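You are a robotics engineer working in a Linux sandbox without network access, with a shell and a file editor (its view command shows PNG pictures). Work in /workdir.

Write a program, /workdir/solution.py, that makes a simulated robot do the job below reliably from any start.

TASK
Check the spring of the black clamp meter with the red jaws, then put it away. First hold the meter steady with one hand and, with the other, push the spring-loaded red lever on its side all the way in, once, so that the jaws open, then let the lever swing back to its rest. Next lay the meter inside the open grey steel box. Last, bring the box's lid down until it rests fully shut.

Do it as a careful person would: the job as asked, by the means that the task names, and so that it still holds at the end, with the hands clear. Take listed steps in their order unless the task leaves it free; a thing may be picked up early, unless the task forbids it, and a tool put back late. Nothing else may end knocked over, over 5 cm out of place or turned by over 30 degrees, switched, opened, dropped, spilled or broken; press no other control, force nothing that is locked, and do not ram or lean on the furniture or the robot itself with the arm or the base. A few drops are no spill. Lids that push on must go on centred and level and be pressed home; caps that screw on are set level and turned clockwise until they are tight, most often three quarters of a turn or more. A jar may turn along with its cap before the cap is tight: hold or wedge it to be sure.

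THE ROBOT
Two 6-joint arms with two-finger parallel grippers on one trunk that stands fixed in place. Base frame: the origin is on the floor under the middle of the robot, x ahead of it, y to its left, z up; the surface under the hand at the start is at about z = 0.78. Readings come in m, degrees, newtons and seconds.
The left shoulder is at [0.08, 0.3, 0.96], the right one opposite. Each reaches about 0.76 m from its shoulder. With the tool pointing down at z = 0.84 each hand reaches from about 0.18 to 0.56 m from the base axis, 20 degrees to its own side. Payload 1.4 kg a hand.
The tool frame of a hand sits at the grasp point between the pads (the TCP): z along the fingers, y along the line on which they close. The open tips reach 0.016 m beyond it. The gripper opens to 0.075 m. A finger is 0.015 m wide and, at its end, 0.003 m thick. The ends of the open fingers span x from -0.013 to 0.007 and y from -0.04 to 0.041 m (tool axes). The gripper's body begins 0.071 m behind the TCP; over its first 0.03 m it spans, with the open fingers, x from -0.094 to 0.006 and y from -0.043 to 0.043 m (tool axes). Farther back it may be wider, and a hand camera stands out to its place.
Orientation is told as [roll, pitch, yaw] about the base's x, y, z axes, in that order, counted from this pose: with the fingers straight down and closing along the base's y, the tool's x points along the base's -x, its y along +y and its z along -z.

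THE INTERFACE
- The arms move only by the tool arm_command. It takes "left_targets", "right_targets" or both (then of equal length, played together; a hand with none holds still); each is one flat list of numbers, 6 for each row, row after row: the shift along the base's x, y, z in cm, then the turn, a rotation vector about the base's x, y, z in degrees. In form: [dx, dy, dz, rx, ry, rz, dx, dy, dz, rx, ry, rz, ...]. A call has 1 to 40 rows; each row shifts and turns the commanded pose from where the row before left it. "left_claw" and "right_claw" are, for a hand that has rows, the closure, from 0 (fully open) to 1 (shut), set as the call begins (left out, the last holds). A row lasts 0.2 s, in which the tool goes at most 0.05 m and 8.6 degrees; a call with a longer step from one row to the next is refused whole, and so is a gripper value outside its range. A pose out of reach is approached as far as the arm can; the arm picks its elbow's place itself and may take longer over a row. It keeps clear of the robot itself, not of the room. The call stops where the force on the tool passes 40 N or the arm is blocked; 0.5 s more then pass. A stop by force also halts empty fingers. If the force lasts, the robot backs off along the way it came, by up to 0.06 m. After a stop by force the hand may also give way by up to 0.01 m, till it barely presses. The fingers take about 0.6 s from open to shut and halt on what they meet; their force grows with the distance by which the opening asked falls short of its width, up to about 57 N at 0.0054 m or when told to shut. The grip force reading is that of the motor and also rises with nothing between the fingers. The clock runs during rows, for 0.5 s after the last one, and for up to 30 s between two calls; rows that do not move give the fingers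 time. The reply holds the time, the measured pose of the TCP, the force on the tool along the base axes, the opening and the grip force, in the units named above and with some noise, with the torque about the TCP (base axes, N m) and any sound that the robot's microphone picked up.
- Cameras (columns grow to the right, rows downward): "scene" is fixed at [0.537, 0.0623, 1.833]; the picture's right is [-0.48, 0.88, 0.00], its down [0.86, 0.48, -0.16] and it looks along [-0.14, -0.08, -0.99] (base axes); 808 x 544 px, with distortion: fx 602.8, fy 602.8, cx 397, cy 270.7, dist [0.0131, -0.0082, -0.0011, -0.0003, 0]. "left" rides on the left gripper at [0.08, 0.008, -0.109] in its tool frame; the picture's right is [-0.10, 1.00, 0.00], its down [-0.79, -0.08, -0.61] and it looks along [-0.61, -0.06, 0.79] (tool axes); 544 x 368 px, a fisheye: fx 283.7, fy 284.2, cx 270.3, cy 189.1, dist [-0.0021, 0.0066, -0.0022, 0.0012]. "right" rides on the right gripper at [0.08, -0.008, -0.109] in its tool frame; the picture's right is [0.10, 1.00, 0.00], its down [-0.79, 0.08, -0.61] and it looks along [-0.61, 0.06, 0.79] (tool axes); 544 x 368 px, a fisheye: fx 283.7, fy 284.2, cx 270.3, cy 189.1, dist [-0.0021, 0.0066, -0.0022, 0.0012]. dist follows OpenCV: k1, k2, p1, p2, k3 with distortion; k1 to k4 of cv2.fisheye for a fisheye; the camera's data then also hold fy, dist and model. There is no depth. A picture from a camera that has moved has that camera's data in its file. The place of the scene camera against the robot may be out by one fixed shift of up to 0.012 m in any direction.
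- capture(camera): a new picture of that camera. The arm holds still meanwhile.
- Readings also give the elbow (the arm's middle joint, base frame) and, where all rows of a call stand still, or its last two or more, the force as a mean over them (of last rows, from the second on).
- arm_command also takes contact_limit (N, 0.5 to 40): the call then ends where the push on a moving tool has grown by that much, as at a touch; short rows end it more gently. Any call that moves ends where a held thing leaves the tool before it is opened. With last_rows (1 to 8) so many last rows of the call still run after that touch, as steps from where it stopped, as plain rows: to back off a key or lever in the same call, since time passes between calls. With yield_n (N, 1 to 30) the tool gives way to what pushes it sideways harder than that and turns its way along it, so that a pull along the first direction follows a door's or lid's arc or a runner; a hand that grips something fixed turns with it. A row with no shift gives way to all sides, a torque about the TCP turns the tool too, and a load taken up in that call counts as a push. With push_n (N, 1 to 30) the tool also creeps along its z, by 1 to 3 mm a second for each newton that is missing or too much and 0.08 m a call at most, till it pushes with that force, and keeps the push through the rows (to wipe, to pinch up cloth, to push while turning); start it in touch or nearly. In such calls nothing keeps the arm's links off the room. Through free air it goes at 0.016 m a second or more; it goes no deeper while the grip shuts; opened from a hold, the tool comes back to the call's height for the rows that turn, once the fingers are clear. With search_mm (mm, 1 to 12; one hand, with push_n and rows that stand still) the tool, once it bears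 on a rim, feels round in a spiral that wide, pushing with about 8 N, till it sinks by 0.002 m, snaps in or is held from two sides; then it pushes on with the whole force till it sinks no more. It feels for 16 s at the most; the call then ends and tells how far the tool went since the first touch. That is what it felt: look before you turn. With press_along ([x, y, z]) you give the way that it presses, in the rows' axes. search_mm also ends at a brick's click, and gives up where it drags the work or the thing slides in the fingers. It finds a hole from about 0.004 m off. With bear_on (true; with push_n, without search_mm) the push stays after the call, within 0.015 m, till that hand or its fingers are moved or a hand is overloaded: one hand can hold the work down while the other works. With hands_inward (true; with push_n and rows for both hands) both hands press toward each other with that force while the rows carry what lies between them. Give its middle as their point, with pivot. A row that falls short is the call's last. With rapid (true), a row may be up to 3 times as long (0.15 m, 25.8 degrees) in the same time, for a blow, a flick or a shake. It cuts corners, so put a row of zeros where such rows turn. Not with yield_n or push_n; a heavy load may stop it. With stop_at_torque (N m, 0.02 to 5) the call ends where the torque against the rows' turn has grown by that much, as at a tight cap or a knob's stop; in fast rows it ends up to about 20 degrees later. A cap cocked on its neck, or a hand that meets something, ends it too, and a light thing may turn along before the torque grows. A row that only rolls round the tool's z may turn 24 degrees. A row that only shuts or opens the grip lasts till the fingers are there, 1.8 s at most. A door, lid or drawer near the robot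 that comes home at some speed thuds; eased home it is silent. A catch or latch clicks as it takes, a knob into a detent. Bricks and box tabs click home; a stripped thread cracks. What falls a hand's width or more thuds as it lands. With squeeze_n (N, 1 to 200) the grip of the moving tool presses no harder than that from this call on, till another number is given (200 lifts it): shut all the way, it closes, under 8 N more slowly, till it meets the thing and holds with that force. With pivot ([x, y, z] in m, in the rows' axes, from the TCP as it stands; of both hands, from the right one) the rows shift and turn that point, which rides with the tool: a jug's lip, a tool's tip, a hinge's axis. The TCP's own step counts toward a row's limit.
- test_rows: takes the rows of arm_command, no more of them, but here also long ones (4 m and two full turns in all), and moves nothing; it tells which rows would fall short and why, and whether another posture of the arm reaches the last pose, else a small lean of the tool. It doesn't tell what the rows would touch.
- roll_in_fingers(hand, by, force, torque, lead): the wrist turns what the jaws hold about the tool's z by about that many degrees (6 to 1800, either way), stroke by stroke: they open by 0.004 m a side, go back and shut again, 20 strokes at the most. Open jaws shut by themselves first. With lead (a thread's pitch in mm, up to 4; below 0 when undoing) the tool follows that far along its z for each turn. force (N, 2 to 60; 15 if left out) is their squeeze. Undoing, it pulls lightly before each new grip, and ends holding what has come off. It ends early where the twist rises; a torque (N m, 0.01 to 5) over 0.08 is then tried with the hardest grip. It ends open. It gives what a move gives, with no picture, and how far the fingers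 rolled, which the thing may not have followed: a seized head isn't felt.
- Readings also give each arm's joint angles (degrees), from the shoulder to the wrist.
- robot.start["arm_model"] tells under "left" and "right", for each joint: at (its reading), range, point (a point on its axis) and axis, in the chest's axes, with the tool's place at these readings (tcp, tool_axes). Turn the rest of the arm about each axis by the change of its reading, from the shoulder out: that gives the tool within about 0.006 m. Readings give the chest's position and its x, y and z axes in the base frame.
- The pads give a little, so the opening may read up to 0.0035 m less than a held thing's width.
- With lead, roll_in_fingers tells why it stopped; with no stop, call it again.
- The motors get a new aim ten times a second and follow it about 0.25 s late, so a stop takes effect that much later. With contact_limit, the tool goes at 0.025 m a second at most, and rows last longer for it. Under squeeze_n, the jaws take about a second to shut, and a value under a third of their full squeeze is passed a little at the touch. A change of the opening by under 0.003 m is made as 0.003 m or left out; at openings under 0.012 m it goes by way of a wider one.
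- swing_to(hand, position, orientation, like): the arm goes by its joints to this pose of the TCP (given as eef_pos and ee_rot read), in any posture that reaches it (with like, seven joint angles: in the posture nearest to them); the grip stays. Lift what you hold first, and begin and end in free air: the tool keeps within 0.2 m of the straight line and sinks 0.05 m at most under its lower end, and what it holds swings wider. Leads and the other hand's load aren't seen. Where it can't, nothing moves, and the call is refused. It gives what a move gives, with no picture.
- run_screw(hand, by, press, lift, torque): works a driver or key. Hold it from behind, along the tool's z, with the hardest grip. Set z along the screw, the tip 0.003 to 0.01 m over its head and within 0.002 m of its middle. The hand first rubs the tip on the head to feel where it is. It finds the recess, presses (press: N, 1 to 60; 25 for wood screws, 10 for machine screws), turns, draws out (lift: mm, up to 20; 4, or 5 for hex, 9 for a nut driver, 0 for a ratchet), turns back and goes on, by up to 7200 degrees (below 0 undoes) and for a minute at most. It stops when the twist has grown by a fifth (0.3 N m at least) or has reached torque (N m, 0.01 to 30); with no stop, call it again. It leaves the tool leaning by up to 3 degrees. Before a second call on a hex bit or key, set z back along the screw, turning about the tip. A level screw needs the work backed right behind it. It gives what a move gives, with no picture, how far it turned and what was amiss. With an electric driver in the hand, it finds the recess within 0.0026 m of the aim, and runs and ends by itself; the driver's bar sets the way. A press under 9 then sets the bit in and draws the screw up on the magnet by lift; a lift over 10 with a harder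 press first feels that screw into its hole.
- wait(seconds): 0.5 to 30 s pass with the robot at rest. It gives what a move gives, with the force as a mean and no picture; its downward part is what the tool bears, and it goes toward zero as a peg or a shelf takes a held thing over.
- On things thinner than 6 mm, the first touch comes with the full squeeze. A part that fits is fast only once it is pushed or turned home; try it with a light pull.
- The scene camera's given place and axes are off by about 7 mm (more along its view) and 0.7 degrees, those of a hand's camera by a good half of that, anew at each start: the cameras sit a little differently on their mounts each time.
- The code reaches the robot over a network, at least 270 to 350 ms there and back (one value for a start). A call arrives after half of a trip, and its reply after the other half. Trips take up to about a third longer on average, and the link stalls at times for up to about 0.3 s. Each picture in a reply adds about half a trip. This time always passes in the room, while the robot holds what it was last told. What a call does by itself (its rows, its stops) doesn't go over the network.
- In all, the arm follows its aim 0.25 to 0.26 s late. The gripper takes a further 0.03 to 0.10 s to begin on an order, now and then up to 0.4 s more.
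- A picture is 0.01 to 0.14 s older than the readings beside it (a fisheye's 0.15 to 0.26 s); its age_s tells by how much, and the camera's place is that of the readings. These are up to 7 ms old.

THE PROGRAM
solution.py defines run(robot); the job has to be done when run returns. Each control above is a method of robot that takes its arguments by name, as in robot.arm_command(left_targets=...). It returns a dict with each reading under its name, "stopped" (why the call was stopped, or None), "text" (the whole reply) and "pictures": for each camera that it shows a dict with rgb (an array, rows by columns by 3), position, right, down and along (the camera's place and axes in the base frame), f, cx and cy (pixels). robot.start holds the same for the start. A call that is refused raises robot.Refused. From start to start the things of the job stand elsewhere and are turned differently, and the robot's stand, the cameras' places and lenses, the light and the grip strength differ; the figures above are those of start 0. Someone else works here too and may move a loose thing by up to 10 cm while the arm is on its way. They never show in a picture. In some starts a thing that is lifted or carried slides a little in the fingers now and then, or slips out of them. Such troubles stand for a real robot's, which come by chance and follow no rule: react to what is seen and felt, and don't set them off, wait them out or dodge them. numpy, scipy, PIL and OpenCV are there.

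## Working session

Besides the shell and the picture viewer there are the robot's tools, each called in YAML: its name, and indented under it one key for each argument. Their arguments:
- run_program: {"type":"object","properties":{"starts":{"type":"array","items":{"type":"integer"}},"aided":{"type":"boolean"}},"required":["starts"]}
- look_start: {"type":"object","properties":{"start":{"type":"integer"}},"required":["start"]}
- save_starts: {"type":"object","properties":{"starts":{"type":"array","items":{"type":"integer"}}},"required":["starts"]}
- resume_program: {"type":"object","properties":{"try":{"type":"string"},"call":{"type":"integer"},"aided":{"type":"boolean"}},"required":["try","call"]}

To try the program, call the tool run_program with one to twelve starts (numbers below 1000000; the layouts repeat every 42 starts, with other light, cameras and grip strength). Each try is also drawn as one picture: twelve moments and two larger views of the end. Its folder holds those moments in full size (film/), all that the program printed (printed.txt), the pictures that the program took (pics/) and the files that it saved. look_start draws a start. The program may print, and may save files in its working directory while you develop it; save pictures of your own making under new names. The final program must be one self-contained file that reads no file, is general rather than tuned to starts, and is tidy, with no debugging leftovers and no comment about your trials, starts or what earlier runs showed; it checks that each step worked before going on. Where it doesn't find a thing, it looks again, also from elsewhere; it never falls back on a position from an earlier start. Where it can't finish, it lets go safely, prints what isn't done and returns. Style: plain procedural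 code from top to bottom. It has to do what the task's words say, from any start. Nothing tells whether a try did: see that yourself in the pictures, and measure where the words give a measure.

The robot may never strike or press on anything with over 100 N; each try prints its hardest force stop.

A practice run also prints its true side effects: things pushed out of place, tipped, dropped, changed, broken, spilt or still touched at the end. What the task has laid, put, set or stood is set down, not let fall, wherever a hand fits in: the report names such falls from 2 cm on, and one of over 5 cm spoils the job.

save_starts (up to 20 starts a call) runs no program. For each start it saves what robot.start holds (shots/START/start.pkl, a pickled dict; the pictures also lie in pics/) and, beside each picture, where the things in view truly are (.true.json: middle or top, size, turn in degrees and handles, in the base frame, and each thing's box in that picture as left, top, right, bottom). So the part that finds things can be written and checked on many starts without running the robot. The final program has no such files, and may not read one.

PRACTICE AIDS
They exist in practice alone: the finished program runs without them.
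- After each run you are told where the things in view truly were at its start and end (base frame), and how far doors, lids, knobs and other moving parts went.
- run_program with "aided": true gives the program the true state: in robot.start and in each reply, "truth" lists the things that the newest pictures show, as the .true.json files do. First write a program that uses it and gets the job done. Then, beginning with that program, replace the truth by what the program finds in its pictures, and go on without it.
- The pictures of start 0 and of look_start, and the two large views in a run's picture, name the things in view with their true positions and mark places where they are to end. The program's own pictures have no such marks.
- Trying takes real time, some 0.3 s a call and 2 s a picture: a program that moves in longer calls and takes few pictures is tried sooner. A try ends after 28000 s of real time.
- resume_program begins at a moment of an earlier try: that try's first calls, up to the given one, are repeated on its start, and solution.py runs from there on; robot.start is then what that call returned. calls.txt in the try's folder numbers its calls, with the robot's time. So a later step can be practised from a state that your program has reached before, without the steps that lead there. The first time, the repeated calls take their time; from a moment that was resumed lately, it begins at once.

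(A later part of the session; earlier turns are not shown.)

```bash
cd /workdir/dev; cat parts/50_clearance* parts/60_meter_plans* parts/65_lid*
```

```text
# ---------------------------------------------------------------- keeping clear
# What the program knows of the bench: the poses of the meter and the box, the lid's angle, the bench's near edge.

world = {"meter": None, "box": None, "lid": LID_OPEN, "lid moved": False, "edge": 0.33}

METER_BALLS = np.array([(x, y, 0, 0.015) for x in np.linspace(-0.0735, 0.0145, 5) for y in (-0.0155, 0.0155)]
                       + [(x, side * y, 0, 0.007) for x, y, _ in JAW[1:] for side in (-1, 1)]
                       + [(*point, LEVER_RADIUS) for point in LEVER[1:]])
LID_HANDLE = (-0.05, -0.008, 0.078), (0.05, 0.008, 0.099)


def room_blocks():
    """Blocks (pose, low corner, high corner) for the robot's plate and the things along the back of the bench."""
    back = shift(world["edge"], 0, TABLE)
    return [(np.eye(4), (-0.2, -0.42, 0.5), (0.13, 0.42, 0.88)), (back, (0.325, -0.7, 0), (1, -0.1, 0.06)),
            (back, (0.36, 0.28, 0), (1, 0.8, 0.1)), (back, (0.43, -1, 0), (1, 1, 0.25))]


def wall_blocks():
    (x, y, z), inner = BOX_BASE[1], np.subtract(BOX_BASE[1], 0.004)
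    return [(world["box"] @ spin(0, 0, turn), low, (x, y, z))
            for turn in (0, 180) for low in ((inner[0], -y, 0), (-x, inner[1], 0))]


def lid_blocks(angle):
    return [(world["box"] @ hinged(BOX, angle), *block) for block in (BOX_LID, LID_HANDLE)]


def open_box_blocks():
    return room_blocks() + wall_blocks() + lid_blocks(world["lid"])


def obstacles(with_meter):
    """All that an arm has to go round."""
    blocks = room_blocks()
    if world["box"] is not None:
        blocks += [(world["box"], *BOX_BASE)] + lid_blocks(world["lid"]) + lid_blocks(0) * world["lid moved"]
    if with_meter and world["meter"] is not None:
        blocks += [(world["meter"], *METER_BODY), (world["meter"], (-0.015, -0.048, -0.015), (0.087, 0.032, 0.006))]
    return blocks


def clearance(balls, blocks):
    """The least distance from each set of balls to the blocks."""
    balls = balls.astype(np.float32)
    least = np.full(balls.shape[:-1], 1, np.float32)
    for T, low, high in blocks:
        into = inverse(T @ shift(*np.add(low, high) / 2)).astype(np.float32)
        x, y, z = (abs(balls[..., :3] @ into[k, :3] + into[k, 3]) - np.float32(high[k] - low[k]) / 2 for k in range(3))
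        outside = np.sqrt(np.maximum(x, 0) ** 2 + np.maximum(y, 0) ** 2 + np.maximum(z, 0) ** 2)
        least = np.minimum(least, outside + np.minimum(np.maximum(np.maximum(x, y), z), 0))
    return (least - balls[..., 3]).min(-1)


def between(a, b):
    """The least distance between two sets of balls."""
    a, b = a.astype(np.float32), b.astype(np.float32)
    squares = (np.sum(a[..., :3] ** 2, -1)[..., None] + np.sum(b[..., :3] ** 2, -1)[..., None, :]
               - 2 * a[..., :3] @ np.swapaxes(b[..., :3], -1, -2))
    return (np.sqrt(np.maximum(squares, 0)) - a[..., 3:] - b[..., None, :, 3]).min((-1, -2))


def lowest(balls):
    return (balls[..., 2] - balls[..., 3]).min(-1)


def want(value, least, enough):
    """A cost: none from enough on, growing to 1 at least, and infinite short of that."""
    short = (enough - value) / (enough - least)
    return np.where(short > 1, np.inf, np.maximum(short, 0) ** 2)


def reach_cost(hand, T, tool_balls, blocks, least=0.005, enough=0.05):
    """How badly each pose of the tool suits the arm's joints and the room round it."""
    q = joints_for(hand, T)
    cost = want(np.minimum(joint_room(q + [0, 0, 4, 0, 0, 0]), q[..., 2] - JOINT_LOW[2] + 3), 3, 15)
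    good = np.isfinite(cost)
    balls = body_balls(hand, q[good], tool_balls)
    gap = clearance(balls, blocks)
    cost[good] += (2 * want(gap, least, enough) + 4 * want(gap, least, least + 0.008)
                   + want(lowest(balls[..., -14 - len(CAMERA_BALLS):, :]) - TABLE, 0.012, 0.03))
    return cost


def way_out(hand, start, tool_balls, blocks, other_arm):
    """The end of the straight move from start that gains room fastest."""
    ways = unit(vector(*grid(*[np.linspace(-1, 1, 7)] * 2, (0, 0.5, 1, 2))))
    ways = np.vstack([ways * 0.05, ways * 0.1])
    poses = shift(*np.moveaxis(ways[:, None] * np.linspace(0.1, 1, 10)[:, None], -1, 0)) @ start
    q = joints_for(hand, poses)
    balls = body_balls(hand, q, tool_balls)
    gap = np.minimum(clearance(balls, blocks), between(balls[..., ::2, :], other_arm))
    cost = np.exp(-gap / 0.012) + np.exp((TABLE - lowest(balls)) / 0.02) + 0.02 * np.minimum(joint_room(q) - 2, 0) ** 2
    return poses[cost.sum(1).argmin(), -1]


def vantage(hand, mount, point, like, blocks):
    """A pose, near the joint angles like, from which the hand's camera looks down on the point; or None."""
    q = like + np.random.default_rng(0).normal(0, 1, (20000, 6)) * np.linspace(5, 50, 20000)[:, None]
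    T = arm_at(hand, q)[0]
    sight = point - (T @ mount)[:, :3, 3]
    good = ((np.sum(unit(sight) * (T @ mount)[:, :3, 2], 1) > 0.9) & (unit(sight)[:, 2] < -0.55)
            & (abs(np.linalg.norm(sight, axis=1) - 0.33) < 0.1) & (joint_room(q) > 0))
    cost = reach_cost(hand, T[good], hand_balls(OPEN), blocks, 0.035, 0.06) + np.sum((q[good] - like) ** 2, 1) / 900
    return T[good][cost.argmin()] if np.isfinite(cost).any() else None


def route(hand, start, goal, tool_balls, blocks, other_arm, loaded):
    """Poses of the tool on a free way from start to goal, or None. A loaded hand stays low and level if it can."""
    def rate(knots, n):
        s = np.linspace(0, 1, n, endpoint=False)[:, None]
        legs = [knots[:, k, None] * (1 - s) + knots[:, k + 1, None] * s for k in range(4)]
        poses, arm = arm_at(hand, np.concatenate(legs + [knots[:, 4:]], 1))
        balls = np.concatenate([place_balls(poses, tool_balls), arm], -2)
        height = lowest(balls) - TABLE
        gap = np.min([clearance(balls, blocks), height + 0.012, between(balls[..., ::2, :], other_arm) - 0.005], 0)
        least = np.minimum(0.012, gap[:, [0, -1]].min(1, keepdims=True) - 0.003)
        weight = 1 + 6 * (np.maximum(0.055 - gap, 0) / (0.055 - least)) ** 2 + 100 * (gap < least)
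        weight += loaded * (25 * height + 20 * np.sum((poses[..., 2, :3] - goal[2, :3]) ** 2, -1))
        steps = np.linalg.norm(np.diff(place(poses, [NONE, (0.1, 0, -0.1), (-0.1, 0, -0.2)]), axis=1), axis=-1)
        return np.sum(steps.mean(-1) * weight[:, 1:], 1), (gap >= least).all(1), poses

    ends, chance, n = joints_for(hand, np.array([start, goal])), np.random.default_rng(0), 120
    along, turned = np.sort(chance.uniform(-0.15, 1.15, (2, n, 3)), -1).clip(0, 1)[..., None]
    detour = chance.normal(0, 1, (n, 3, 3)) * np.linspace(0, 0.12, n)[:, None, None]
    detour[..., 2] = 1.2 * abs(detour[..., 2])
    vias = arm_at(hand, ends[0] + turned * (ends[1] - ends[0]))[0]
    vias[..., :3, 3] = start[:3, 3] + along * (goal[:3, 3] - start[:3, 3]) + detour
    vias = joints_for(hand, vias)
    for tries in range(14):
        knots = np.insert(np.tile(ends, (n, 1, 1)), [1, 1, 1], vias.clip(JOINT_LOW + 4, JOINT_HIGH - 4), 1)
        knots = knots[np.argsort(rate(knots, 7)[0])[:10]]
        cost, free, poses = rate(knots, 30)
        if free.any() and tries >= 2:
            return poses[np.where(free, cost, np.inf).argmin()]
        vias = np.tile(knots[np.argsort(cost)[:6], 1:4], (n // 6, 1, 1))
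        vias[6:] += chance.normal(0, 1, vias[6:].shape) * chance.uniform(0, 9, (n - 6, 3, 1)) * [0.6, 1, 1, 1, 1, 1]
    return None


# ---------------------------------------------------------------- planning the work on the meter
# Grips and pushes are poses of the tool in the meter's frame. Where a hand cannot do the next step, the meter is
# first carried to a place on the bench where it can.

HELD_GAP, HOLD_FORCE = 0.06, 10
# The push goes by small steps up to a first force or bend of the arm. Then the lever is looked at after each of the
# higher forces; once it is nearly in, the next takes it to its stop.
FIRST_FORCE, FIRST_BEND, PUSH_FORCES, NEARLY_IN = 8, 0.04, (11, 14, 17, 20), 20
HOVER, OVER_BENCH, OVER_BOX = 0.06, 0.022, 0.07
PUSH_START, PUSH_HOVER = shift(0.009, -0.028, 0), shift(0.009, -0.055, 0.05)
ROLLS = (0, -6, 6, -12, 12)


def grip_at(turn, pitch, front):
    """Fingers round the meter's body, their tips just off the bench, behind the lever by as much as front tells."""
    T = spin(0, 0, turn) @ DOWN @ spin(0, pitch, 0)
    balls = place_balls(T, finger_balls(OPEN))
    low = balls[balls[:, 2] < lowest(balls) + 0.022]
    return shift(front - (low[:, 0] + low[:, 3]).max(), 0, -0.0095 - lowest(balls)) @ T


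def push_at(turn, lean, pitch):
    """Shut fingers whose straight edge holds the middle of the lever all the way in, and what speaks against them.

    The more they lean, the sooner their tip meets the meter's body under the lever.
    """
    T = spin(lean, 0, 0) @ spin(0, pitch, 0) @ spin(0, 0, turn) @ DOWN
    edge, corner, heel = place(T, [(0.0035, 0, 0.009), (0.007, 0, TIP), (-0.007, 0, TIP)])
    drop = max(corner[2] - heel[2], 0)
    depth = 0.009 - 0.00012 * lean - drop / 2
    cost = ((lean - 6) / 12) ** 2 + (pitch / 50) ** 2 + (drop / 0.005) ** 2
    return shift(0.0002 * lean - 0.005 - edge[0], -0.037 - edge[1], -depth - corner[2]) @ T, cost


GRIPS, GRIP_COSTS = map(np.array, zip(*[
    (grip_at(turn, pitch, front), (pitch / 40) ** 2 + cost)
    for turn, pitches, fronts in ((180, (-30, -15, 0, 15, 30), ((-0.032, 0), (-0.048, 0.3), (-0.064, 2))),
                                  (0, (-30, -15, 0, 15), ((-0.032, 0.3), (-0.048, 2))))
    for pitch in pitches for front, cost in fronts]))
PUSHES, PUSH_COSTS = map(np.array, zip(*[
    push_at(turn, lean, pitch)
    for turn in range(-165, 0, 30) for lean in (6, 14, 22, 30) for pitch in (-15, 0, 15, 30)]))
# Ways that have gone wrong, each as (where the thing lay, what kind of way, hand, number); they count as dearer.
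mishaps = []


def worry(thing, kind, count):
    """The added cost of each way of this kind (last index) with each hand (first index) where the thing lies now."""
    cost = np.zeros((2, count))
    for at, what, hand, number in mishaps:
        if what == kind and near(at, world[thing], 0.015, 10):
            cost[HANDS.index(hand), number] += 1.5
    return cost


def leaning(grip, roll):
    """The grip with the hand leaning to one side."""
    T = shift(*grip[:3, 3]) @ spin(roll, 0, 0) @ shift(*-grip[:3, 3]) @ grip
    upright, leant = lowest(place_balls(np.array([grip, T]), finger_balls(OPEN)))
    return shift(0, 0, upright - leant - 0.0002 * abs(roll)) @ T


def grip_costs(places, roll=0, up=HOVER, enough=0.05):
    """The cost of each grip (last index) with each hand (first index) on the meter at each of its places."""
    T = places[:, None] @ np.array([leaning(grip, roll) for grip in GRIPS])
    costs = [[reach_cost(hand, shift(0, 0, z) @ T, hand_balls(OPEN), open_box_blocks(), enough=enough)
              for z in (0, up)] for hand in HANDS]
    return np.max(costs, 1) + GRIP_COSTS + (roll / 7) ** 2


def check_costs(places, grips):
    """The cost of holding the meter and pushing its lever, by place, holding hand, grip and push."""
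    gaps = between(place_balls(GRIPS, hand_balls(HELD_GAP))[:, None], place_balls(PUSHES, hand_balls(0)))
    pair = 2 * want(gaps, 0.01, 0.03) + PUSH_COSTS
    usable, blocks = np.isfinite(pair).any(0), obstacles(False)
    total = np.full((len(places), 2) + pair.shape, np.inf)
    for k, (holder, pusher) in enumerate(OTHER.items()):
        held = np.isfinite(grips[k]).any(1)
        push = np.full((len(places), len(PUSHES)), np.inf)
        push[np.ix_(held, usable)] = np.max(
            [reach_cost(pusher, places[held, None] @ stage @ PUSHES[usable], hand_balls(gap), blocks)
             for stage, gap in ((np.eye(4), 0), (PUSH_START, 0), (PUSH_HOVER, OPEN))], 0)
        i, p = np.nonzero(np.isfinite(push))
        T = places[i] @ PUSHES[p]
        bent = joints_for(pusher, T) + strain(pusher, T, PUSH_FORCES[0] * places[i, :3, 1], T[:, :3, 3])
        lag = np.linalg.norm((arm_at(pusher, bent)[0] - T)[:, :3, 3], axis=1)
        push[i, p] += (want(joint_room(bent + [0, 0, 8, 0, 0, 0]), 0, 6) + 2 * want(bent[:, 2], 30, 75)
                       + (np.maximum(lag - 0.05, 0) / 0.015) ** 2)
        holding = body_balls(holder, joints_for(holder, places[i, None] @ GRIPS), PALM_BALLS[::3])
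        arms = between(holding, body_balls(pusher, bent, PALM_BALLS[::3])[:, None])
        total[i, k, :, p] = grips[k, i] + pair[:, p].T + push[i, p, None] + 3 * want(arms, 0.015, 0.05)
    return total


def bench_places():
    """Places for the meter on the free bench, and what speaks against each."""
    x, y, yaw = grid(world["edge"] + np.arange(0.04, 0.23, 0.02), np.arange(-0.3, 0.31, 0.025), range(0, 360, 15))
    places = shift(x, y, METER_Z) @ spin(0, 0, yaw)
    balls = place_balls(places, METER_BALLS)
    cost = (want(clearance(balls, obstacles(False)), 0.025, 0.06)
            + want(balls[:, :10, 0].min(1) - world["edge"], 0.02, 0.045))
    return places[np.isfinite(cost)], cost[np.isfinite(cost)]


def box_places():
    """Places for the meter in the box, and the cost of each grip with each hand there."""
    x, y, yaw, turn, roll = grid(np.arange(-0.03, 0.031, 0.015), np.arange(-0.03, 0.031, 0.015),
                                 np.arange(-30, 31, 10), (0, 180), (-16, -8, 0, 8, 16))
    places = (world["box"] @ shift(x, y, 0.019 + 0.022 * np.sin(np.radians(abs(roll))))
              @ spin(0, 0, yaw + turn) @ spin(roll, 0, 0))
    cost = 2 * want(clearance(place_balls(places, METER_BALLS), wall_blocks()), 0.008, 0.025) + (roll / 10) ** 2
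    places, cost = places[np.isfinite(cost)], cost[np.isfinite(cost)]
    return places, grip_costs(places, up=OVER_BOX, enough=0.03) + cost[:, None]


def carry_costs(grips, ends):
    """The cost from each place on, if the meter is carried away from it and set down at one of the ends."""
    return 1.5 + (grips + ends.min(1, keepdims=True)).min((0, 2))


def by_stages(grips, wary, onward):
    """The cost from each place on, if the meter may first be carried to other places on the bench."""
    for _ in range(2):
        onward = np.minimum(onward, carry_costs(grips, grips + (wary + onward)[:, None]))
    return onward


def next_step(checked):
    """The next thing to do with the meter, or None.

    It is either ("check", holding hand, grip's number, push's number) or ("carry", hand, grip's number, roll, place).
    """
    places, wary = bench_places()
    places, wary = np.concatenate([world["meter"][None], places]), np.r_[np.inf, wary]
    grips, shunned = grip_costs(places), worry("meter", "grip", len(GRIPS))
    inside, ends = box_places()
    onward = by_stages(grips, wary, carry_costs(grips, ends))
    if not checked:
        batches = np.array_split(np.arange(len(places)), 1 + len(places) // 100)
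        check = np.concatenate([check_costs(places[batch], grips[:, batch]) for batch in batches])
        check[0] += shunned[..., None] + worry("meter", "push", len(PUSHES))[:, None]
        stay = 2 * check.min((1, 2, 3)) + np.minimum(onward, 20)
        onward = by_stages(grips, wary, stay)
        if np.isfinite(stay[0]) and stay[0] <= onward[0] + 1:
            k, g, p = np.unravel_index(check[0].argmin(), check[0].shape)
            return "check", HANDS[k], g, p
        inside, ends = inside[:0], ends[:, :0]
    far = 0.5 * np.linalg.norm(places[:, :2, 3] - places[0, :2, 3], axis=1)
    takes = np.array([grip_costs(places[:1], roll) for roll in ROLLS]) + shunned[:, None]
    total = takes.min(0) + np.concatenate([ends, grips + (wary + onward + far)[:, None]], 1)
    if np.isinf(total.min()):
        return None
    k, i, g = np.unravel_index(total.argmin(), total.shape)
    return "carry", HANDS[k], g, ROLLS[takes[:, k, 0, g].argmin()], np.concatenate([inside, places])[i]


# ---------------------------------------------------------------- planning the way of the lid
# The open fingers go round the lid's edge: one tips it forward, the other takes its weight and lets it down.

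LID_ANGLES = (96, 88, 79, 70, 60, 50, 40, 30, 21, 12)
LID_ENTRY, LID_EXIT = 0.06, 0.05
# Places on the lid's lower edge, in the shut box's frame: z points into the lid and y up.
LID_EDGES = ([shift(x, -0.083, 0.054) @ spin(0, 0, 180) @ spin(90, 0, 0) for x in (-0.085, 0, 0.085)]
             + [shift(0.124 * side, y, 0.054) @ spin(0, 0, -90 * side) @ spin(90, 0, 0)
                for side in (-1, 1) for y in (-0.05, -0.02)])


def lid_holds(edge, flip):
    """Poses of the tool, in the shut box's frame, in which the lid rests on one finger, and the cost of each.

    The second cost counts while the other finger has to push the lid.
    """
    dip, skew, twist, depth = grid(range(-24, 49, 12), range(-60, 61, 15), (-24, -12, 0, 12, 24), (0.028, 0.04, 0.054))
    T = (edge @ spin(dip, 0, 0) @ spin(0, skew, 0) @ spin(0, 0, twist + 90 - 90 * flip)
         @ shift(0.003, flip * OPEN / 2, depth - TIP))
    fingers, lid = finger_balls(OPEN), [(np.eye(4), *block) for block in (BOX_LID, LID_HANDLE)]
    lower = fingers[:, 1] * flip < 0
    for _ in range(2):
        T = shift(0, 0, clearance(place_balls(T, fingers[lower]), lid)) @ T
    tips = place(T, [(0, -flip * OPEN / 2, TIP), (0, flip * OPEN / 2, TIP)])
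    radius = np.linalg.norm((tips - BOX["hinge"][0])[..., 1:], axis=-1)
    overlap = np.minimum(BOX["hinge"][0][1] - BOX_LID[0][1] - radius, BOX_LID[1][0] - abs(tips[..., 0]))
    cost = (2 * want(overlap[:, 0], 0.013, 0.025)
            + 2 * want(clearance(place_balls(T, fingers[~lower]), lid), 0.006, 0.02)
            + 2 * want(clearance(place_balls(T, np.vstack([PALM_BALLS, CAMERA_BALLS])), lid), 0.012, 0.03)
            + (twist / 50) ** 2)
    good = np.isfinite(cost)
    return T[good], cost[good], 2 * want(overlap[good, 1], 0.013, 0.028)


def lid_way(hand, edge, holds, cost, pushing):
    """The cost of the best way of this hand through these holds, and its poses from entry to exit."""
    box, room = world["box"], room_blocks() + [(world["box"], *BOX_BASE)]
    total, stages, best = np.zeros(1), [], (np.inf, None)
    for angle in LID_ANGLES:
        lid = box @ hinged(BOX, angle)
        T, here = lid @ holds, cost + (pushing if 55 < angle < 90 else 0)
        if stages:
            cosine = (T[:, :3, :3].reshape(-1, 9) @ stages[-1][0][:, :3, :3].reshape(-1, 9).T - 1) / 2
            ways = total + np.where(cosine > np.cos(np.radians(21)), 8 * (1 - cosine), np.inf)
            before, here = ways.argmin(1), here + ways.min(1)
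        else:
            before = np.zeros(len(T), int)
            entry = T @ shift(0, 0, np.linspace(0, -LID_ENTRY, 3))[:, None]
            here = here + 2 * reach_cost(hand, entry, hand_balls(OPEN), lid_blocks(LID_OPEN), 0.009, 0.024).max(0)
        go = np.flatnonzero(np.isfinite(here))
        here[go] += reach_cost(hand, T[go], hand_balls(OPEN), room, 0.005, 0.015)
        go = np.flatnonzero(np.isfinite(here))
        behind = body_balls(hand, joints_for(hand, T[go]), CAMERA_BALLS)
        here[go] += want(clearance(behind, lid_blocks(angle) + lid_blocks(min(angle + 15, LID_OPEN))), 0.012, 0.04)
        go = np.flatnonzero(np.isfinite(here))
        if not len(go):
            break
        total = here[go]
        stages.append((T[go], before[go]))
        if angle < 55:
            exits = shift(*-LID_EXIT * (lid @ edge)[:3, 2]) @ T[go]
            ends = total + reach_cost(hand, exits, hand_balls(OPEN), room, 0.005, 0.015) + 0.8 * angle
            if ends.min() < best[0]:
                k = ends.argmin()
                way = [exits[k]]
                for poses, earlier in reversed(stages):
                    way, k = [poses[k]] + way, earlier[k]
                best = ends.min(), [way[0] @ shift(0, 0, -LID_ENTRY)] + way
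    return best


def plan_lid():
    """The hand that lets the lid down, the number of its way and the tool's poses in the box's frame; or None."""
    plans, ways = [], [(edge, flip) for edge in LID_EDGES for flip in (-1, 1)]
    shunned = worry("box", "lid", len(ways))
    for number, (edge, flip) in enumerate(ways):
        holds = lid_holds(edge, flip)
        for k, hand in enumerate(HANDS):
            cost, way = lid_way(hand, edge, *holds)
            plans.append((cost + 3 * shunned[k, number], hand, number, way))
    _, hand, number, way = min(plans, key=lambda plan: plan[0])
    return None if way is None else (hand, number, inverse(world["box"]) @ np.array(way))
```

```bash
cd /workdir/dev; cat parts/40_vision*; cat debug.py; cat build.py; cat ed.py
```

```text
# ---------------------------------------------------------------- vision

FAR = 5.0


def make_view(picture, camera, robot_balls):
    """A picture with its camera's pose, its colour maps and, for each pixel, how far off the robot shows in it."""
    view = dict(picture, camera=camera)
    rgb = cv2.GaussianBlur(picture["rgb"].astype(np.float32), (0, 0), 0.7)
    light = rgb.mean(2)
    reach = np.full(light.shape, FAR, np.float32)
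    balls = place_balls(inverse(camera), robot_balls)
    balls = balls[balls[:, 2] > 0.02, None]
    across, turn = unit(np.cross(balls[..., :3], (0.6, 0.8, 0))), np.linspace(0, 2 * np.pi, 13)[:-1, None]
    rings = np.cos(turn) * across + np.sin(turn) * np.cross(unit(balls[..., :3]), across)
    rings, distances = project(view, balls[..., :3] + balls[..., 3:] * rings), np.linalg.norm(balls[:, 0, :3], axis=1)
    for k in np.argsort(-distances):
        cv2.fillConvexPoly(reach, np.round(rings[k]).astype(np.int32), float(distances[k]))
    reach[:2], reach[-2:], reach[:, :2], reach[:, -2:] = 0, 0, 0, 0
    r, g, b = np.moveaxis(np.log(cv2.GaussianBlur(rgb, (0, 0), 0.6) + 6), 2, 0)
    warm, hue = r - b, r + b - 2 * g
    wood = (reach == FAR) & (light > 60) & (light < 235) & (warm > 0.14) & (warm < 0.65) & (abs(hue + 0.14) < 0.16)
    level, warmth, tint = 130.0, 0.38, -0.13
    if wood.mean() > 0.02:
        level, warmth, tint = np.percentile(light[wood], 65), np.percentile(warm[wood], 60), np.median(hue[wood])
    off_steel = np.hypot(warm - warmth + 0.32, 0.5 * (hue - tint - 0.11))
    view["reach"], view["wood"] = reach, wood.astype(np.float32)
    view["maps"] = np.stack([np.clip((r - g - (warmth + tint) / 2 - 0.1) / 0.7, 0, 1),
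                             np.clip(light / level, 0, 1.5),
                             np.clip(1.6 - 1.6 * light / level, 0, 1.6),
                             np.clip(1.15 - off_steel / 0.25, 0, 1)], -1).astype(np.float32)
    return view


def project(view, points):
    """Pixels of points in the camera's frame."""
    k, (x, y, z) = view["dist"], np.moveaxis(points, -1, 0)
    if view["model"] == "fisheye":
        r = np.hypot(x, y) + 1e-12
        t = np.arctan2(r, z)
        t2 = np.minimum(t * t, 2.5)
        s = t * (1 + t2 * (k[0] + t2 * (k[1] + t2 * (k[2] + t2 * k[3])))) / r
        u, v = x * s, y * s
    else:
        x, y = x / np.maximum(z, 0.01), y / np.maximum(z, 0.01)
        r2 = np.minimum(x * x + y * y, 2.0)
        s = 1 + r2 * (k[0] + r2 * (k[1] + r2 * k[4]))
        u = x * s + 2 * k[2] * x * y + k[3] * (r2 + 2 * x * x)
        v = y * s + k[2] * (r2 + 2 * y * y) + 2 * k[3] * x * y
    return np.stack([u * view["f"] + view["cx"], v * view["fy"] + view["cy"]], -1)


def sample(image, pixels):
    return cv2.remap(image, pixels.astype(np.float32), None, cv2.INTER_LINEAR)


def shows(view, pixels, distance=FAR - 1):
    """Whether the pixels are in the picture and clear of the robot up to that distance."""
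    return cv2.remap(view["reach"], pixels.astype(np.float32), None, cv2.INTER_NEAREST) > distance


def crosses(origin, rays, low, high):
    """Where rays from the origin enter a block, in lengths of each ray; infinite where they miss it."""
    rays = np.where(abs(rays) < 1e-9, 1e-9, rays)
    a, b = (np.array(low) - origin) / rays, (np.array(high) - origin) / rays
    enter, leave = np.minimum(a, b).max(-1), np.maximum(a, b).min(-1)
    return np.where((enter < leave) & (leave > 0), enter, np.inf)


def outline(view, model, T, angle):
    """The model's visible edges: points in its frame, which move, colours, normals in the picture, free distance.

    A dark or grey edge does not show against the robot either.
    """
    edges = np.vstack([model["edges"]] * 2)
    sign = np.repeat([1, -1], len(model["edges"]))[:, None]
    moves, colour, seen = edges[:, 14] > 0, edges[:, 13].astype(int), inverse(view["camera"]) @ T
    eyes = inverse(seen)[:3, 3], inverse(seen @ hinged(model, angle))[:3, 3]
    across = np.cross(edges[:, 3:6], unit(edges[:, :3] - np.where(moves[:, None], eyes[1], eyes[0])))
    outward = sign * unit(across)
    points = edges[:, :3] + edges[:, 12:13] * outward
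    keep = (np.sum(outward * edges[:, 6:9], 1) >= 0) & (np.sum(outward * edges[:, 9:12], 1) >= 0)
    keep &= np.linalg.norm(across, axis=1) > 0.3
    beside = posed(model, points + 0.0015 * outward, moves, angle)
    for low, high, block_moves in model["blocks"]:
        local = place(hinged(model, -angle * block_moves), beside) - eyes[block_moves]
        entry = crosses(eyes[block_moves], local, np.add(low, 0.001), np.subtract(high, 0.001))
        keep &= np.where(colour == STEEL, np.isinf(entry) | (moves == block_moves), entry > 1)
    inside, ahead = (place(seen, posed(model, p, moves, angle)) for p in (points, points + 0.001 * edges[:, 3:6]))
    pixels = project(view, inside)
    normals = unit(project(view, ahead) - pixels)[:, ::-1] * [1, -1]
    normals *= np.sign(np.sum(normals * (project(view, place(seen, beside)) - pixels), 1))[:, None]
    distance = np.where(colour < DARK, np.linalg.norm(inside, axis=1), FAR - 1)
    keep &= (inside[:, 2] > 0.02) & shows(view, pixels[None], distance)[0]
    return points[keep], moves[keep], colour[keep], normals[keep], distance[keep]


def posed(model, points, moves, angle):
    return np.where(moves[:, None], place(hinged(model, angle), points), points)


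def contrast(step):
    """The step in each colour map from inside an edge to outside it, and the same for an edge of any colour."""
    return np.concatenate([step, np.maximum(step[..., [STEEL]], 1.3 * abs(step[..., [BRIGHT]]))], -1)


def find_edges(view, pixels, normals, colour, distance, span):
    """How far along its normal each edge lies in the picture, and how clear it is (0 to 1)."""
    steps = np.arange(-span - 2, span + 2.1, 0.5)
    across = pixels[:, None] + steps[:, None] * normals[:, None]
    sideways = normals[:, None, ::-1] * [1, -1]
    values = sum(sample(view["maps"], across + k * sideways) for k in (-1.2, 0, 1.2)) / 3
    free, steps, rows = shows(view, across, distance[:, None]), steps[3:-3], np.arange(len(pixels))
    drop = contrast(values[:, :-6] - values[:, 6:])[rows, :, colour] * (free[:, :-6] & free[:, 6:])
    peak = (drop[:, 1:-1] >= drop[:, :-2]) & (drop[:, 1:-1] > drop[:, 2:])
    best = 1 + np.argmax(peak * drop[:, 1:-1] * np.exp(-0.5 * (steps[1:-1] / span) ** 2), 1)
    before, top, after = (drop[rows, best + k] for k in (-1, 0, 1))
    exact = np.clip((before - after) / np.minimum(2 * (before - 2 * top + after), -1e-6), -1, 1)
    return steps[best] + 0.5 * exact, np.clip((top - 0.08) / 0.22, 0, 1) * peak[rows, best - 1]


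def moved(guess, x):
    """The guess's pose and hinge angle, changed by seven numbers that count in its spreads."""
    x = np.moveaxis(x * guess["spread"], -1, 0)
    change = guess["pivot"] @ shift(*x[:3]) @ spin(*x[3:6]) @ inverse(guess["pivot"])
    return change @ guess["pose"], guess["angle"] + x[6]


def fit(view, model, guess, x, spans):
    """Moves the model until its outline lies on the picture's edges, searching ever nearer to it."""
    def pixels_at(x):
        T, angle = moved(guess, x)
        return project(view, place(inverse(view["camera"]) @ T, posed(model, points, moves, angle)))

    match, moves = np.zeros(0), np.zeros(0, bool)
    for span in spans:
        points, moves, colour, normals, distance = outline(view, model, *moved(guess, x))
        if len(points) < 12:
            match = np.zeros(len(points))
            break
        pixels = pixels_at(x)
        offset, clear = find_edges(view, pixels, normals, colour, distance, span)
        J = np.stack([np.sum((pixels_at(x + 0.01 * e) - pixels) * normals, 1) / 0.01 for e in np.eye(7)], 1)
        step, noise = np.zeros(7), 1.5 + span / 2
        for scale in (1, 0.6, 0.4, 0.3, 0.3):
            weight = clear / (1 + ((offset - J @ step) / (scale * span)) ** 2) ** 2 / noise ** 2
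            step = np.linalg.solve(J.T @ (weight[:, None] * J) + np.eye(7), J.T @ (weight * offset) - x)
        x, match = x + step, clear * (abs(offset - J @ step) < 1.5)
    T, angle = moved(guess, x)
    return {"pose": T, "angle": angle, "points": len(match), "match": match.sum() / max(len(match), 1),
            "moving": match[moves].sum(), "score": match.sum() - 0.3 * len(match) - x @ x}


def locate(view, model, T, angle, spread, pivot=None, span=10):
    """The best fit of the model near the pose T and the hinge angle.

    spread tells how far they may be out: x, y, z and three turns in the pivot's frame, and the hinge angle.
    """
    guess = {"pose": T, "angle": angle, "spread": np.array(spread), "pivot": T if pivot is None else pivot}
    trials = np.random.default_rng(0).normal(0, 1.2, (3000, 7)) * [1, 1, 1, 1, 1, 1, 0]
    trials[0] = 0
    points, moves, colour, normals, distance = outline(view, model, T, angle)
    best = []
    if len(points) >= 12:
        seen = inverse(view["camera"]) @ moved(guess, trials)[0]
        pixels = project(view, place(seen, posed(model, points, moves, angle)))
        maps, each = cv2.GaussianBlur(view["maps"], (0, 0), span / 3), np.arange(len(points))
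        step = contrast(sample(maps, pixels - span / 2 * normals) - sample(maps, pixels + span / 2 * normals))
        best = np.argsort(-np.sum(np.clip(step[:, each, colour], -0.1, 0.4) * shows(view, pixels, distance), 1))[:3]
    spans = [s for s in (12, 8, 5, 3, 2, 2) if s <= span]
    return max((fit(view, model, guess, trials[k], spans) for k in [0, *best]), key=lambda found: found["score"])


def top_view(view, T, half, cell):
    """The colour maps laid on the x-y plane of T, and where that plane can be seen."""
    x, y = np.meshgrid(*(cell * np.arange(-round(h / cell), round(h / cell) + 1) for h in half))
    points = place(inverse(view["camera"]) @ T, vector(x, y, 0))
    pixels = project(view, points)
    return sample(view["maps"], pixels), shows(view, pixels) & (points[..., 2] > 0.02), x, y


def bench_edge(view):
    """How far ahead of the robot the wooden top begins."""
    x, y = np.meshgrid(np.arange(0.18, 0.54, 0.004), np.arange(-0.6, 0.6, 0.004))
    pixels = project(view, place(inverse(view["camera"]), vector(x, y, TABLE)))
    seen = shows(view, pixels)
    share = np.sum(sample(view["wood"] * view["maps"][..., BRIGHT], pixels) * seen, 0) / np.maximum(seen.sum(0), 1)
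    return x[0, 7 + np.argmax(np.convolve(share, np.repeat([1, -1], 7), "valid"))]


def best_matches(maps, patterns, x, y, T):
    """The poses on the plane of T at which the patterns, each given with its yaw, score highest; no two alike."""
    hits, poses = [], []
    for yaw, pattern in patterns:
        score = sum(cv2.filter2D(m.astype(np.float32), -1, p.astype(np.float32), borderType=cv2.BORDER_CONSTANT)
                    for m, p in zip(maps, pattern))
        for _ in range(2):
            at = np.unravel_index(np.argmax(score), score.shape)
            hits.append((score[at], x[at], y[at], yaw))
            score[np.hypot(x - x[at], y - y[at]) < 0.06] = -np.inf
    for _, u, v, yaw in sorted(hits, reverse=True):
        found = T @ shift(u, v, 0) @ spin(0, 0, yaw)
        if len(poses) < 6 and not any(near(found, other, 0.04, 25) for other in poses):
            poses.append(found)
    return poses


def meter_pattern(yaw, cell):
    """What the meter looks like from above: weights for the red map and for the dark one."""
    x, y = np.meshgrid(*[cell * np.arange(-round(0.105 / cell), round(0.105 / cell) + 1)] * 2)
    p = place(spin(0, 0, -yaw), vector(x, y, 0))[..., :2]
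    body, dial = (np.max(np.maximum(np.array(low[:2]) - p, p - high[:2]), -1) for low, high in (METER_BODY, METER_DIAL))
    rods = METER["edges"][METER["edges"][:, 13] == RED, :2]
    rod = np.linalg.norm(p[..., None, :] - rods, axis=-1).min(-1)
    around = (np.minimum(body, rod - 0.005) < 0.014) & (body > 0.004) & (rod > 0.009)
    red, black, white = (rod < 0.0055) & (body > 0), (body < 0) & (dial > 0.002), dial < -0.002
    return (1.5 * red / red.sum() - around / around.sum() - black / black.sum(),
            black / black.sum() - 0.5 * white / white.sum() - 0.5 * around / around.sum())


def search_meter(view, T, half, yaws):
    """Looks for the meter on the plane of T, within half a window's width and length of it."""
    cell = 0.003
    maps, seen, x, y = top_view(view, T @ shift(0, 0, 0.008), np.add(half, 0.09), cell)
    dark = np.clip(2.5 * maps[..., DARK] - 1.9, 0, 1)
    patterns = ((yaw, meter_pattern(yaw, cell)) for yaw in yaws)
    return best_matches([maps[..., RED] * seen, (dark - 0.4) * seen], patterns, x, y, T)


def box_pattern(view, T, yaw, angle, cell):
    """The box's silhouette on the plane of T, as the camera would see it there, with a rim round it."""
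    n = round(0.3 / cell)
    eye, shape = (inverse(T) @ view["camera"])[:3, 3], np.zeros((2 * n + 1, 2 * n + 1), np.uint8)
    for low, high, moves in BOX["blocks"]:
        at = shift(0, 0, TABLE - T[2, 3]) @ spin(0, 0, yaw) @ hinged(BOX, angle * moves)
        rays = place(at, vector(*grid(*zip(np.maximum(low, (-1, -1, 0.045)), high)))) - eye
        flat = eye[:2] - rays[:, :2] * eye[2] / rays[:, 2:]
        cv2.fillConvexPoly(shape, cv2.convexHull(np.round(flat / cell + n).astype(np.int32)), 1)
    rim = cv2.dilate(shape, np.ones((7, 7), np.uint8)) - shape
    return [(shape - 1.0 * rim) * cell ** 2 / 0.042]


def search_box(view, T, half, angle):
    cell = 0.005
    T = levelled(T, TABLE + 0.05)
    maps, seen, x, y = top_view(view, T, np.add(half, 0.22), cell)
    steel = maps[..., STEEL] * np.clip(5 * maps[..., BRIGHT] - 1.25, 0, 1) * (maps[..., BRIGHT] < 1.45)
    dim = maps[..., STEEL] * (maps[..., BRIGHT] < 0.45)
    patterns = ((yaw, box_pattern(view, T, yaw, angle, cell)) for yaw in range(0, 360, 5))
    found = best_matches([np.maximum(2 * steel - 1, 0.8 * dim - 1) * seen], patterns, x, y, T)
    return [levelled(T, TABLE) for T in found]


# ================= development only
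import pickle,warnings,time,traceback
warnings.simplefilter('ignore')
np.set_printoptions(precision=1,suppress=True,linewidth=200)
LOG=[];OUT=open('trace.txt','w')
def say(*a): print(*a,file=OUT,flush=True)
def _err(A,B): return np.round(np.r_[(A[:3,3]-B[:3,3])*1000,spin_of(A@inverse(B))],1)
TRUTH={}
def _truth(r):
    for t in r.get('truth',[]):
        if t['name']=='clamp meter': TRUTH['meter']=shift(*t['centre'])@spin(0,0,t['yaw']);TRUTH['tilt']=t.get('tilt')
        if t['name']=='cash box' and 'centre' in t: TRUTH['box']=shift(*t['centre'][:2],TABLE)@spin(0,0,t['yaw']);TRUTH['btilt']=t.get('tilt')
        if t['name']=='cash box lid': TRUTH['lid']=t['now']
        if t['name']=='clamp meter jaw lever': TRUTH['lever']=t['now']
def _p(T): return '(%d %d %d y%d)'%(*np.round(1000*T[:3,3]),round(yaw_of(T)))
class Spy:
    def __init__(s,robot): s.r=robot;s.start=robot.start;s.Refused=robot.Refused;s.n=0;_truth(robot.start)
    def __getattr__(s,name):
        def f(**kw):
            state={'world':pickle.dumps(world),'hands':pickle.dumps(hands),'done':dict(done),'shift':dict(offsets),'reading':link['reading']}
            r=getattr(s.r,name)(**kw);s.n+=1;_truth(r)
            keep=dict(r,pictures={c:dict(p,rgb=cv2.imencode('.png',p['rgb'])[1]) for c,p in r.get('pictures',{}).items()})
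            state['reading']={k:v for k,v in state['reading'].items() if k!='pictures'}
            LOG.append({'n':s.n,'name':name,'kw':kw,'reply':keep,'truth':dict(TRUTH),**state})
            extra=[l for l in r['text'].split('\n') if l and not any(l.startswith(k) for k in ('t:','left_','right_','chest','left joints','right joints','pic','['))]
            if name=='capture':
                say(s.n,'cap',kw['camera'],*(('lever',TRUTH.get('lever'),'lid',TRUTH.get('lid'),'M',_p(TRUTH['meter']),TRUTH['tilt'],'B',_p(TRUTH['box']),TRUTH['btilt']) if 'meter' in TRUTH and 'box' in TRUTH else ()))
            else:
                h='left' if 'left_targets' in kw else 'right'
                if 'left_targets' in kw and 'right_targets' in kw: h=min(HANDS,key=lambda k:r[k+'_finger_gap'])
                say(s.n,'t%.0f'%r['t'],h[0],len(kw.get(h+'_targets',[]))//6,r['stopped'] or '',np.array(r[h+'_eef_pos'])*1000,'F',np.array(r[h+'_force']),'gap %.1f'%(1000*r[h+'_finger_gap']),' '.join(extra)[:150])
            return r
        return f
_adopt=adopt
def adopt(hand,offset,twist):
    _adopt(hand,offset,twist)
    say('  adopt',hand,'offset',1000*offset,'twist',twist,'mount %.2f'%hands[hand]['mount_match'])
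_locate=locate
def locate(view,model,*a,**k):
    f=_locate(view,model,*a,**k)
    if LOG: LOG[-1].setdefault('fits',[]).append(('meter' if model is METER else 'box' if model is BOX or model is BOX_CLOSE else 'fingers',view['camera'],f))
    return f
_best_of=best_of
def _wrap(name,after):
    inner=globals()[name]
    def f(*a,**k):
        n=len(LOG)
        try: r=inner(*a,**k)
        except Setback as e:
            say('  !!',name,e);raise
        finally:
            for e in LOG[n:] if name in('spot','survey','check_load','lever_angle','lid_angle') else []:
                for kind in('meter','box'):
                    F=[x[2] for x in e.get('fits',[]) if x[0]==kind]
                    if F:
                        b=_best_of(F);say('  fit',e['n'],kind,'%.2f/%d a%.1f mv%d n%d'%(b['match'],b['points'],b['angle'],b['moving'],len(F)))
        if after: after(r,*a)
        return r
    globals()[name]=f
def _step(r,*a):
    if r is None: return say('== NONE')
    m='== check %s g%d p%d'%r[1:] if r[0]=='check' else '== carry %s g%d roll%d to %s%s'%(*r[1:4],_p(r[4]),' BOX' if in_box(r[4]) else '')
    say(m,'from',_p(world['meter']))
_wrap('spot',None);_wrap('survey',lambda r,*a:say('  survey missing',r,'edge %.3f'%world['edge'],*[_p(world[k]) for k in('meter','box') if world[k] is not None]))
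_wrap('check_load',lambda r,h:say('  load',_err(inverse(hands[h]['load']),np.eye(4))[:3],'tilt %.1f'%tilt_of(tool(h)@hands[h]['load'])))
_wrap('lever_angle',lambda r,h:say('  angle %.1f'%r,'true',TRUTH.get('lever'),'pusher at',(inverse(world['meter'])@tool(OTHER[h]))[:3,3]*1000))
_wrap('lid_angle',lambda r,h:say('  lidangle %.1f'%r,'true',TRUTH.get('lid')));_wrap('next_step',_step);_wrap('next_move',None);_wrap('stand_back',None)
_wrap('plan_lid',lambda r:say('== lid',r and (r[0],r[1],len(r[2]))))
_run=run
def run(robot):
    try: _run(Spy(robot))
    finally: pickle.dump(LOG,open('log.pkl','wb'))
"""build.py [RUN:CALL] [extra files]: RUN:CALL embeds the program's state as it was before the next call"""
import glob,sys,pickle,base64
src=''.join(open(f).read() for f in sorted(glob.glob('/workdir/dev/parts/*.py')))
for f in sys.argv[1:]:
    if ':' in f:
        run,n=f.split(':');L=pickle.load(open(glob.glob(f'/workdir/runs/{run}*')[0]+'/log.pkl','rb'))
        e=[e for e in L if e['n']==int(n)+1][0]
        b=base64.b64encode(pickle.dumps((pickle.loads(e['world']),pickle.loads(e['hands']),e['shift'],e.get('done',{}),e['reading'] and {k:v for k,v in e['reading'].items() if k not in('pictures','truth','arm_model')}))).decode()
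        src+=f'\nimport pickle,base64\ndef restore_state(robot):\n    w,h,s,d,r=pickle.loads(base64.b64decode({b!r}));world.update(w);done.update(d)\n    for k in h: hands[k].update(h[k])\n    link.update(robot=robot,reading=r);offsets.update(s)\n'
    else: src+='\n'+open('/workdir/dev/'+f).read()
open('/workdir/solution.py','w').write(src.rstrip()+'\n')
compile(src,'solution.py','exec')
def sub(f,a,b,n=1):
    p='/workdir/dev/'+(f if not f[0].isdigit() else 'parts/'+f)
    s=open(p).read(); assert s.count(a)>=1,(f,a); open(p,'w').write(s.replace(a,b) if n==0 else s.replace(a,b,n))
def between_(f,a,b,new):
    p='/workdir/dev/'+(f if not f[0].isdigit() else 'parts/'+f)
    s=open(p).read(); i=s.index(a); j=len(s) if b is None else s.index(b,i); open(p,'w').write(s[:i]+new+s[j:])
```

```bash
cd /workdir/dev; cat t38.py; cat t45.py; ls ../runs | tail -8; grep -h "angle\|==\|!!\|blocked\|reach" ../runs/036*/trace.txt | head -80
```

```text
from show import *
np.set_printoptions(precision=1,suppress=True,linewidth=220)
for run in sys.argv[1:]:
    L=get(run);print(run);pusher=False
    for i,e in enumerate(L[:-1]):
        if e['name']!='arm_command':
            if e['kw'].get('camera')=='scene' and pusher: print('      lever',e['truth'].get('lever'))
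            continue
        r=e['reply'];pusher='left_targets' in e['kw'] and 'right_targets' in e['kw']
        if not pusher: continue
        h=min(HANDS,key=lambda k:r[k+'_finger_gap']);o=OTHER[h]
        H=pickle.loads(L[i+1]['hands']);W=pickle.loads(e['world']);offsets.update(e['shift']);link['reading']=r;hands.update(H)
        M=W['meter'];way=M[:3,1];point=place(M,[(-0.002,-0.034,0)])[0]
        pn=strain(h,tool(h),way,point);lev=np.radians(pn)*JOINT_STIFFNESS;give=lev@pn
        dq=bend_of(h);F=lev@dq/give
        print(e['n'],h[0],len(e['kw'][h+'_targets'])//6,'lag %.0f holder %.0f'%tuple(1000*apart(aim(k),read_tool(k))[0] for k in (h,o)),'F %.1f'%F,'at',1000*(inverse(M)@tool(h))[:3,3],'res',dq-F*pn,'Fr',M[:3,:3].T@r[h+'_force'],r['stopped'] and 'STOP' or '',r.get('heard') or '')
from show import *
np.set_printoptions(precision=0,suppress=True,linewidth=220)
for run in sorted(glob.glob('/workdir/runs/03[6-9]*')+glob.glob('/workdir/runs/0[4-9]*')):
    if not os.path.exists(run+'/log.pkl'): continue
    L=pickle.load(open(run+'/log.pkl','rb'));least=np.ones(4)*999
    for i,e in enumerate(L):
        if e['name']!='arm_command' or not('left_targets' in e['kw'] and 'right_targets' in e['kw']): continue
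        hands.update(pickle.loads(e['hands']));offsets.update(e['shift']);A={h:aim(h) for h in HANDS}
        m=re.search(r"out of reach.*?row (\d+)|stopped in row (\d+)",e['reply']['text']);n=int(m[1] or m[2]) if m else 99
        for j in range(len(e['kw']['left_targets'])//6):
            for h in HANDS:
                row=np.reshape(e['kw'][h+'_targets'],(-1,6))[j];A[h]=pose((spin(*row[3:])@A[h])[:3,:3],A[h][:3,3]+row[:3]/100)
            Q={h:joints_for(h,A[h]) for h in HANDS}
            arm={h:arm_at(h,Q[h])[1] for h in HANDS};palm={h:place_balls(A[h],PALM_BALLS) for h in HANDS}
            g=1000*np.array([between(arm['left'],arm['right']),between(arm['left'],palm['right']),between(palm['left'],arm['right']),between(palm['left'],palm['right'])])
            if j+1==n: print('  TRIGGER',e['n'],n,g,Q,re.findall(r'\(row.*?\)|blocked.*?;',e['reply']['text'])[:1]);break
            least=np.minimum(least,g)
    print(run[-11:],least)
034_start28
035_start24
036_start17
036_start24
036_start28
036_start3
036_start31
036_start38
== carry right g0 roll0 to (508 -225 795 y90) from (539 -221 795 y-170)
== carry right g17 roll0 to (528 -100 795 y-60) from (506 -224 795 y92)
== check left g15 p90 from (522 -90 795 y-60)
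  !! spot the meter is not where it was
  !! next_move the meter is not where it was
== carry right g17 roll0 to (528 -100 795 y-60) from (547 -161 795 y-62)
== check left g16 p71 from (527 -98 795 y-60)
  angle 20.7 true 20.6 pusher at [  4.1 -39.5   5.5]
  angle 20.7 true 20.9 pusher at [  4.4 -38.6   5.6]
  angle -0.2 true -0.0 pusher at [ 15.5 -66.3   9.2]
== carry left g15 roll6 to (568 153 799 y29) BOX from (531 -98 795 y-59)
== lid ('right', 7, 12)
  lidangle -0.7 true -0.0
== carry right g6 roll0 to (448 -125 795 y-105) from (494 -183 795 y-103)
== check left g10 p22 from (448 -127 795 y-106)
  angle 23.5 true 23.3 pusher at [ -3.8 -35.8   8.4]
66 t124 r 11  [ 410.8 -119.7  801.5] F [-10.7   4.1   1.2] gap 0.0 right hand out of reach, approached as far as the arm can: row 4 (row 4: the arm would meet the other arm; short by 0.008 m and 1.0 degrees)
  angle 24.0 true 24.0 pusher at [ -3.3 -33.2   8.4]
  angle -0.9 true -0.0 pusher at [  3.9 -69.6  12.6]
== carry left g15 roll6 to (542 257 799 y-6) BOX from (449 -128 795 y-104)
== lid ('left', 4, 12)
  lidangle -0.5 true -0.0
== carry right g19 roll0 to (504 -150 795 y-45) from (531 -114 795 y-11)
== check left g15 p59 from (503 -147 795 y-44)
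  !! spot the meter is not where it was
  !! next_move the meter is not where it was
== carry right g19 roll0 to (504 -150 795 y-45) from (493 -221 795 y-34)
== check left g16 p55 from (505 -150 795 y-45)
  angle 18.3 true 19.1 pusher at [  2.2 -40.2   5.7]
  angle 18.1 true 19.2 pusher at [  2.2 -39.8   5.7]
  angle 16.2 true 17.1 pusher at [  3.1 -40.4   5.6]
  angle 18.2 true 19.2 pusher at [  2.7 -39.4   5.6]
  angle -0.1 true -0.0 pusher at [ 14.1 -71.1   7.6]
== carry right g19 roll0 to (484 -150 795 y-60) from (507 -151 795 y-45)
== carry left g15 roll0 to (631 134 802 y-71) BOX from (486 -150 795 y-60)
== lid ('left', 10, 12)
  lidangle 1.5 true -0.0
== carry right g0 roll0 to (448 -225 795 y165) from (544 -214 795 y-119)
== check right g7 p27 from (448 -225 795 y164)
  angle 22.3 true 23.3 pusher at [ -0.5 -37.2   6.9]
  angle 22.1 true 23.2 pusher at [ -0.4 -36.2   6.9]
  angle -0.1 true -0.0 pusher at [ 12.8 -73.6  10.3]
== carry right g6 roll0 to (508 -150 795 y-45) from (448 -227 795 y164)
  !! next_move the robot stopped (stopped in row 9 (right hand): the held thing left the tool; the commanded pose is now the measured one)
== carry right g6 roll0 to (508 -150 795 y-45) from (440 -224 795 y-171)
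== carry left g16 roll6 to (535 54 799 y-50) BOX from (515 -147 795 y-44)
== lid ('left', 7, 12)
  lidangle -0.6 true -0.0
== carry right g6 roll0 to (540 -125 795 y-60) from (522 -177 795 y-51)
== check left g15 p90 from (537 -124 795 y-60)
63 t115 r 10  [ 497.9 -137.7  794.4] F [-16.8  -4.2   0.3] gap 0.0 left hand out of reach, approached as far as the arm can: row 1 (row 1: the arm would meet the other arm; short by 0.004 m and 1.0 degrees)
  angle nan true 18.4 pusher at [  5.  -41.8   7.6]
67 t118 r 11 stopped in row 1 (left hand): the arm was blocked (arm near the other arm); the commanded pose is now the measured one [ 495.8 -139.2  794.2] F [-0.7 -0.8  0.9] gap 0.0 stops so far: 1 stopped in row 1 (left hand): the arm was blocked (arm near the other arm); the commanded pose is now the measured one
  angle 0.3 true -0.0 pusher at [ 14.4 -65.    7.5]
== carry left g15 roll6 to (570 166 799 y56) BOX from (543 -120 795 y-59)
== lid ('right', 10, 12)
  lidangle 6.7 true 4.3
  lidangle 4.4 true 2.7
  !! next_move the lid is not shut
== carry right g3 roll0 to (468 -300 795 y75) from (464 -272 795 y-84)
== carry right g15 roll0 to (428 225 795 y60) from (472 -295 795 y75)
  !! next_move the meter met something on its way down
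== carry right g6 roll0 to (468 -300 795 y75) from (474 -292 795 y74)
== carry right g6 roll0 to (468 -300 795 y75) from (468 -300 795 y75)
== carry right g6 roll0 to (468 -300 795 y75) from (470 -301 795 y75)
== carry right g6 roll0 to (468 -300 795 y75) from (468 -299 795 y75)
== carry right g6 roll0 to (468 -300 795 y75) from (469 -300 795 y75)
== carry right g6 roll0 to (468 -300 795 y75) from (470 -299 795 y75)
== carry right g6 roll0 to (468 -300 795 y75) from (469 -299 795 y75)
== carry right g6 roll0 to (468 -300 795 y75) from (468 -300 795 y75)
== carry right g6 roll0 to (468 -300 795 y75) from (468 -299 795 y75)
== carry right g6 roll0 to (468 -300 795 y75) from (469 -301 795 y75)
== carry right g6 roll0 to (468 -300 795 y75) from (468 -301 795 y75)
== carry right g6 roll0 to (468 -300 795 y75) from (469 -301 795 y75)
== carry right g6 roll0 to (468 -300 795 y75) from (469 -298 795 y75)
== carry right g6 roll0 to (468 -300 795 y75) from (467 -298 795 y75)
== carry right g6 roll0 to (468 -300 795 y75) from (469 -300 795 y75)
== carry right g6 roll0 to (468 -300 795 y75) from (468 -301 795 y75)
== carry right g6 roll0 to (468 -300 795 y75) from (469 -297 795 y75)
== carry right g6 roll0 to (468 -300 795 y75) from (469 -300 795 y75)
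```

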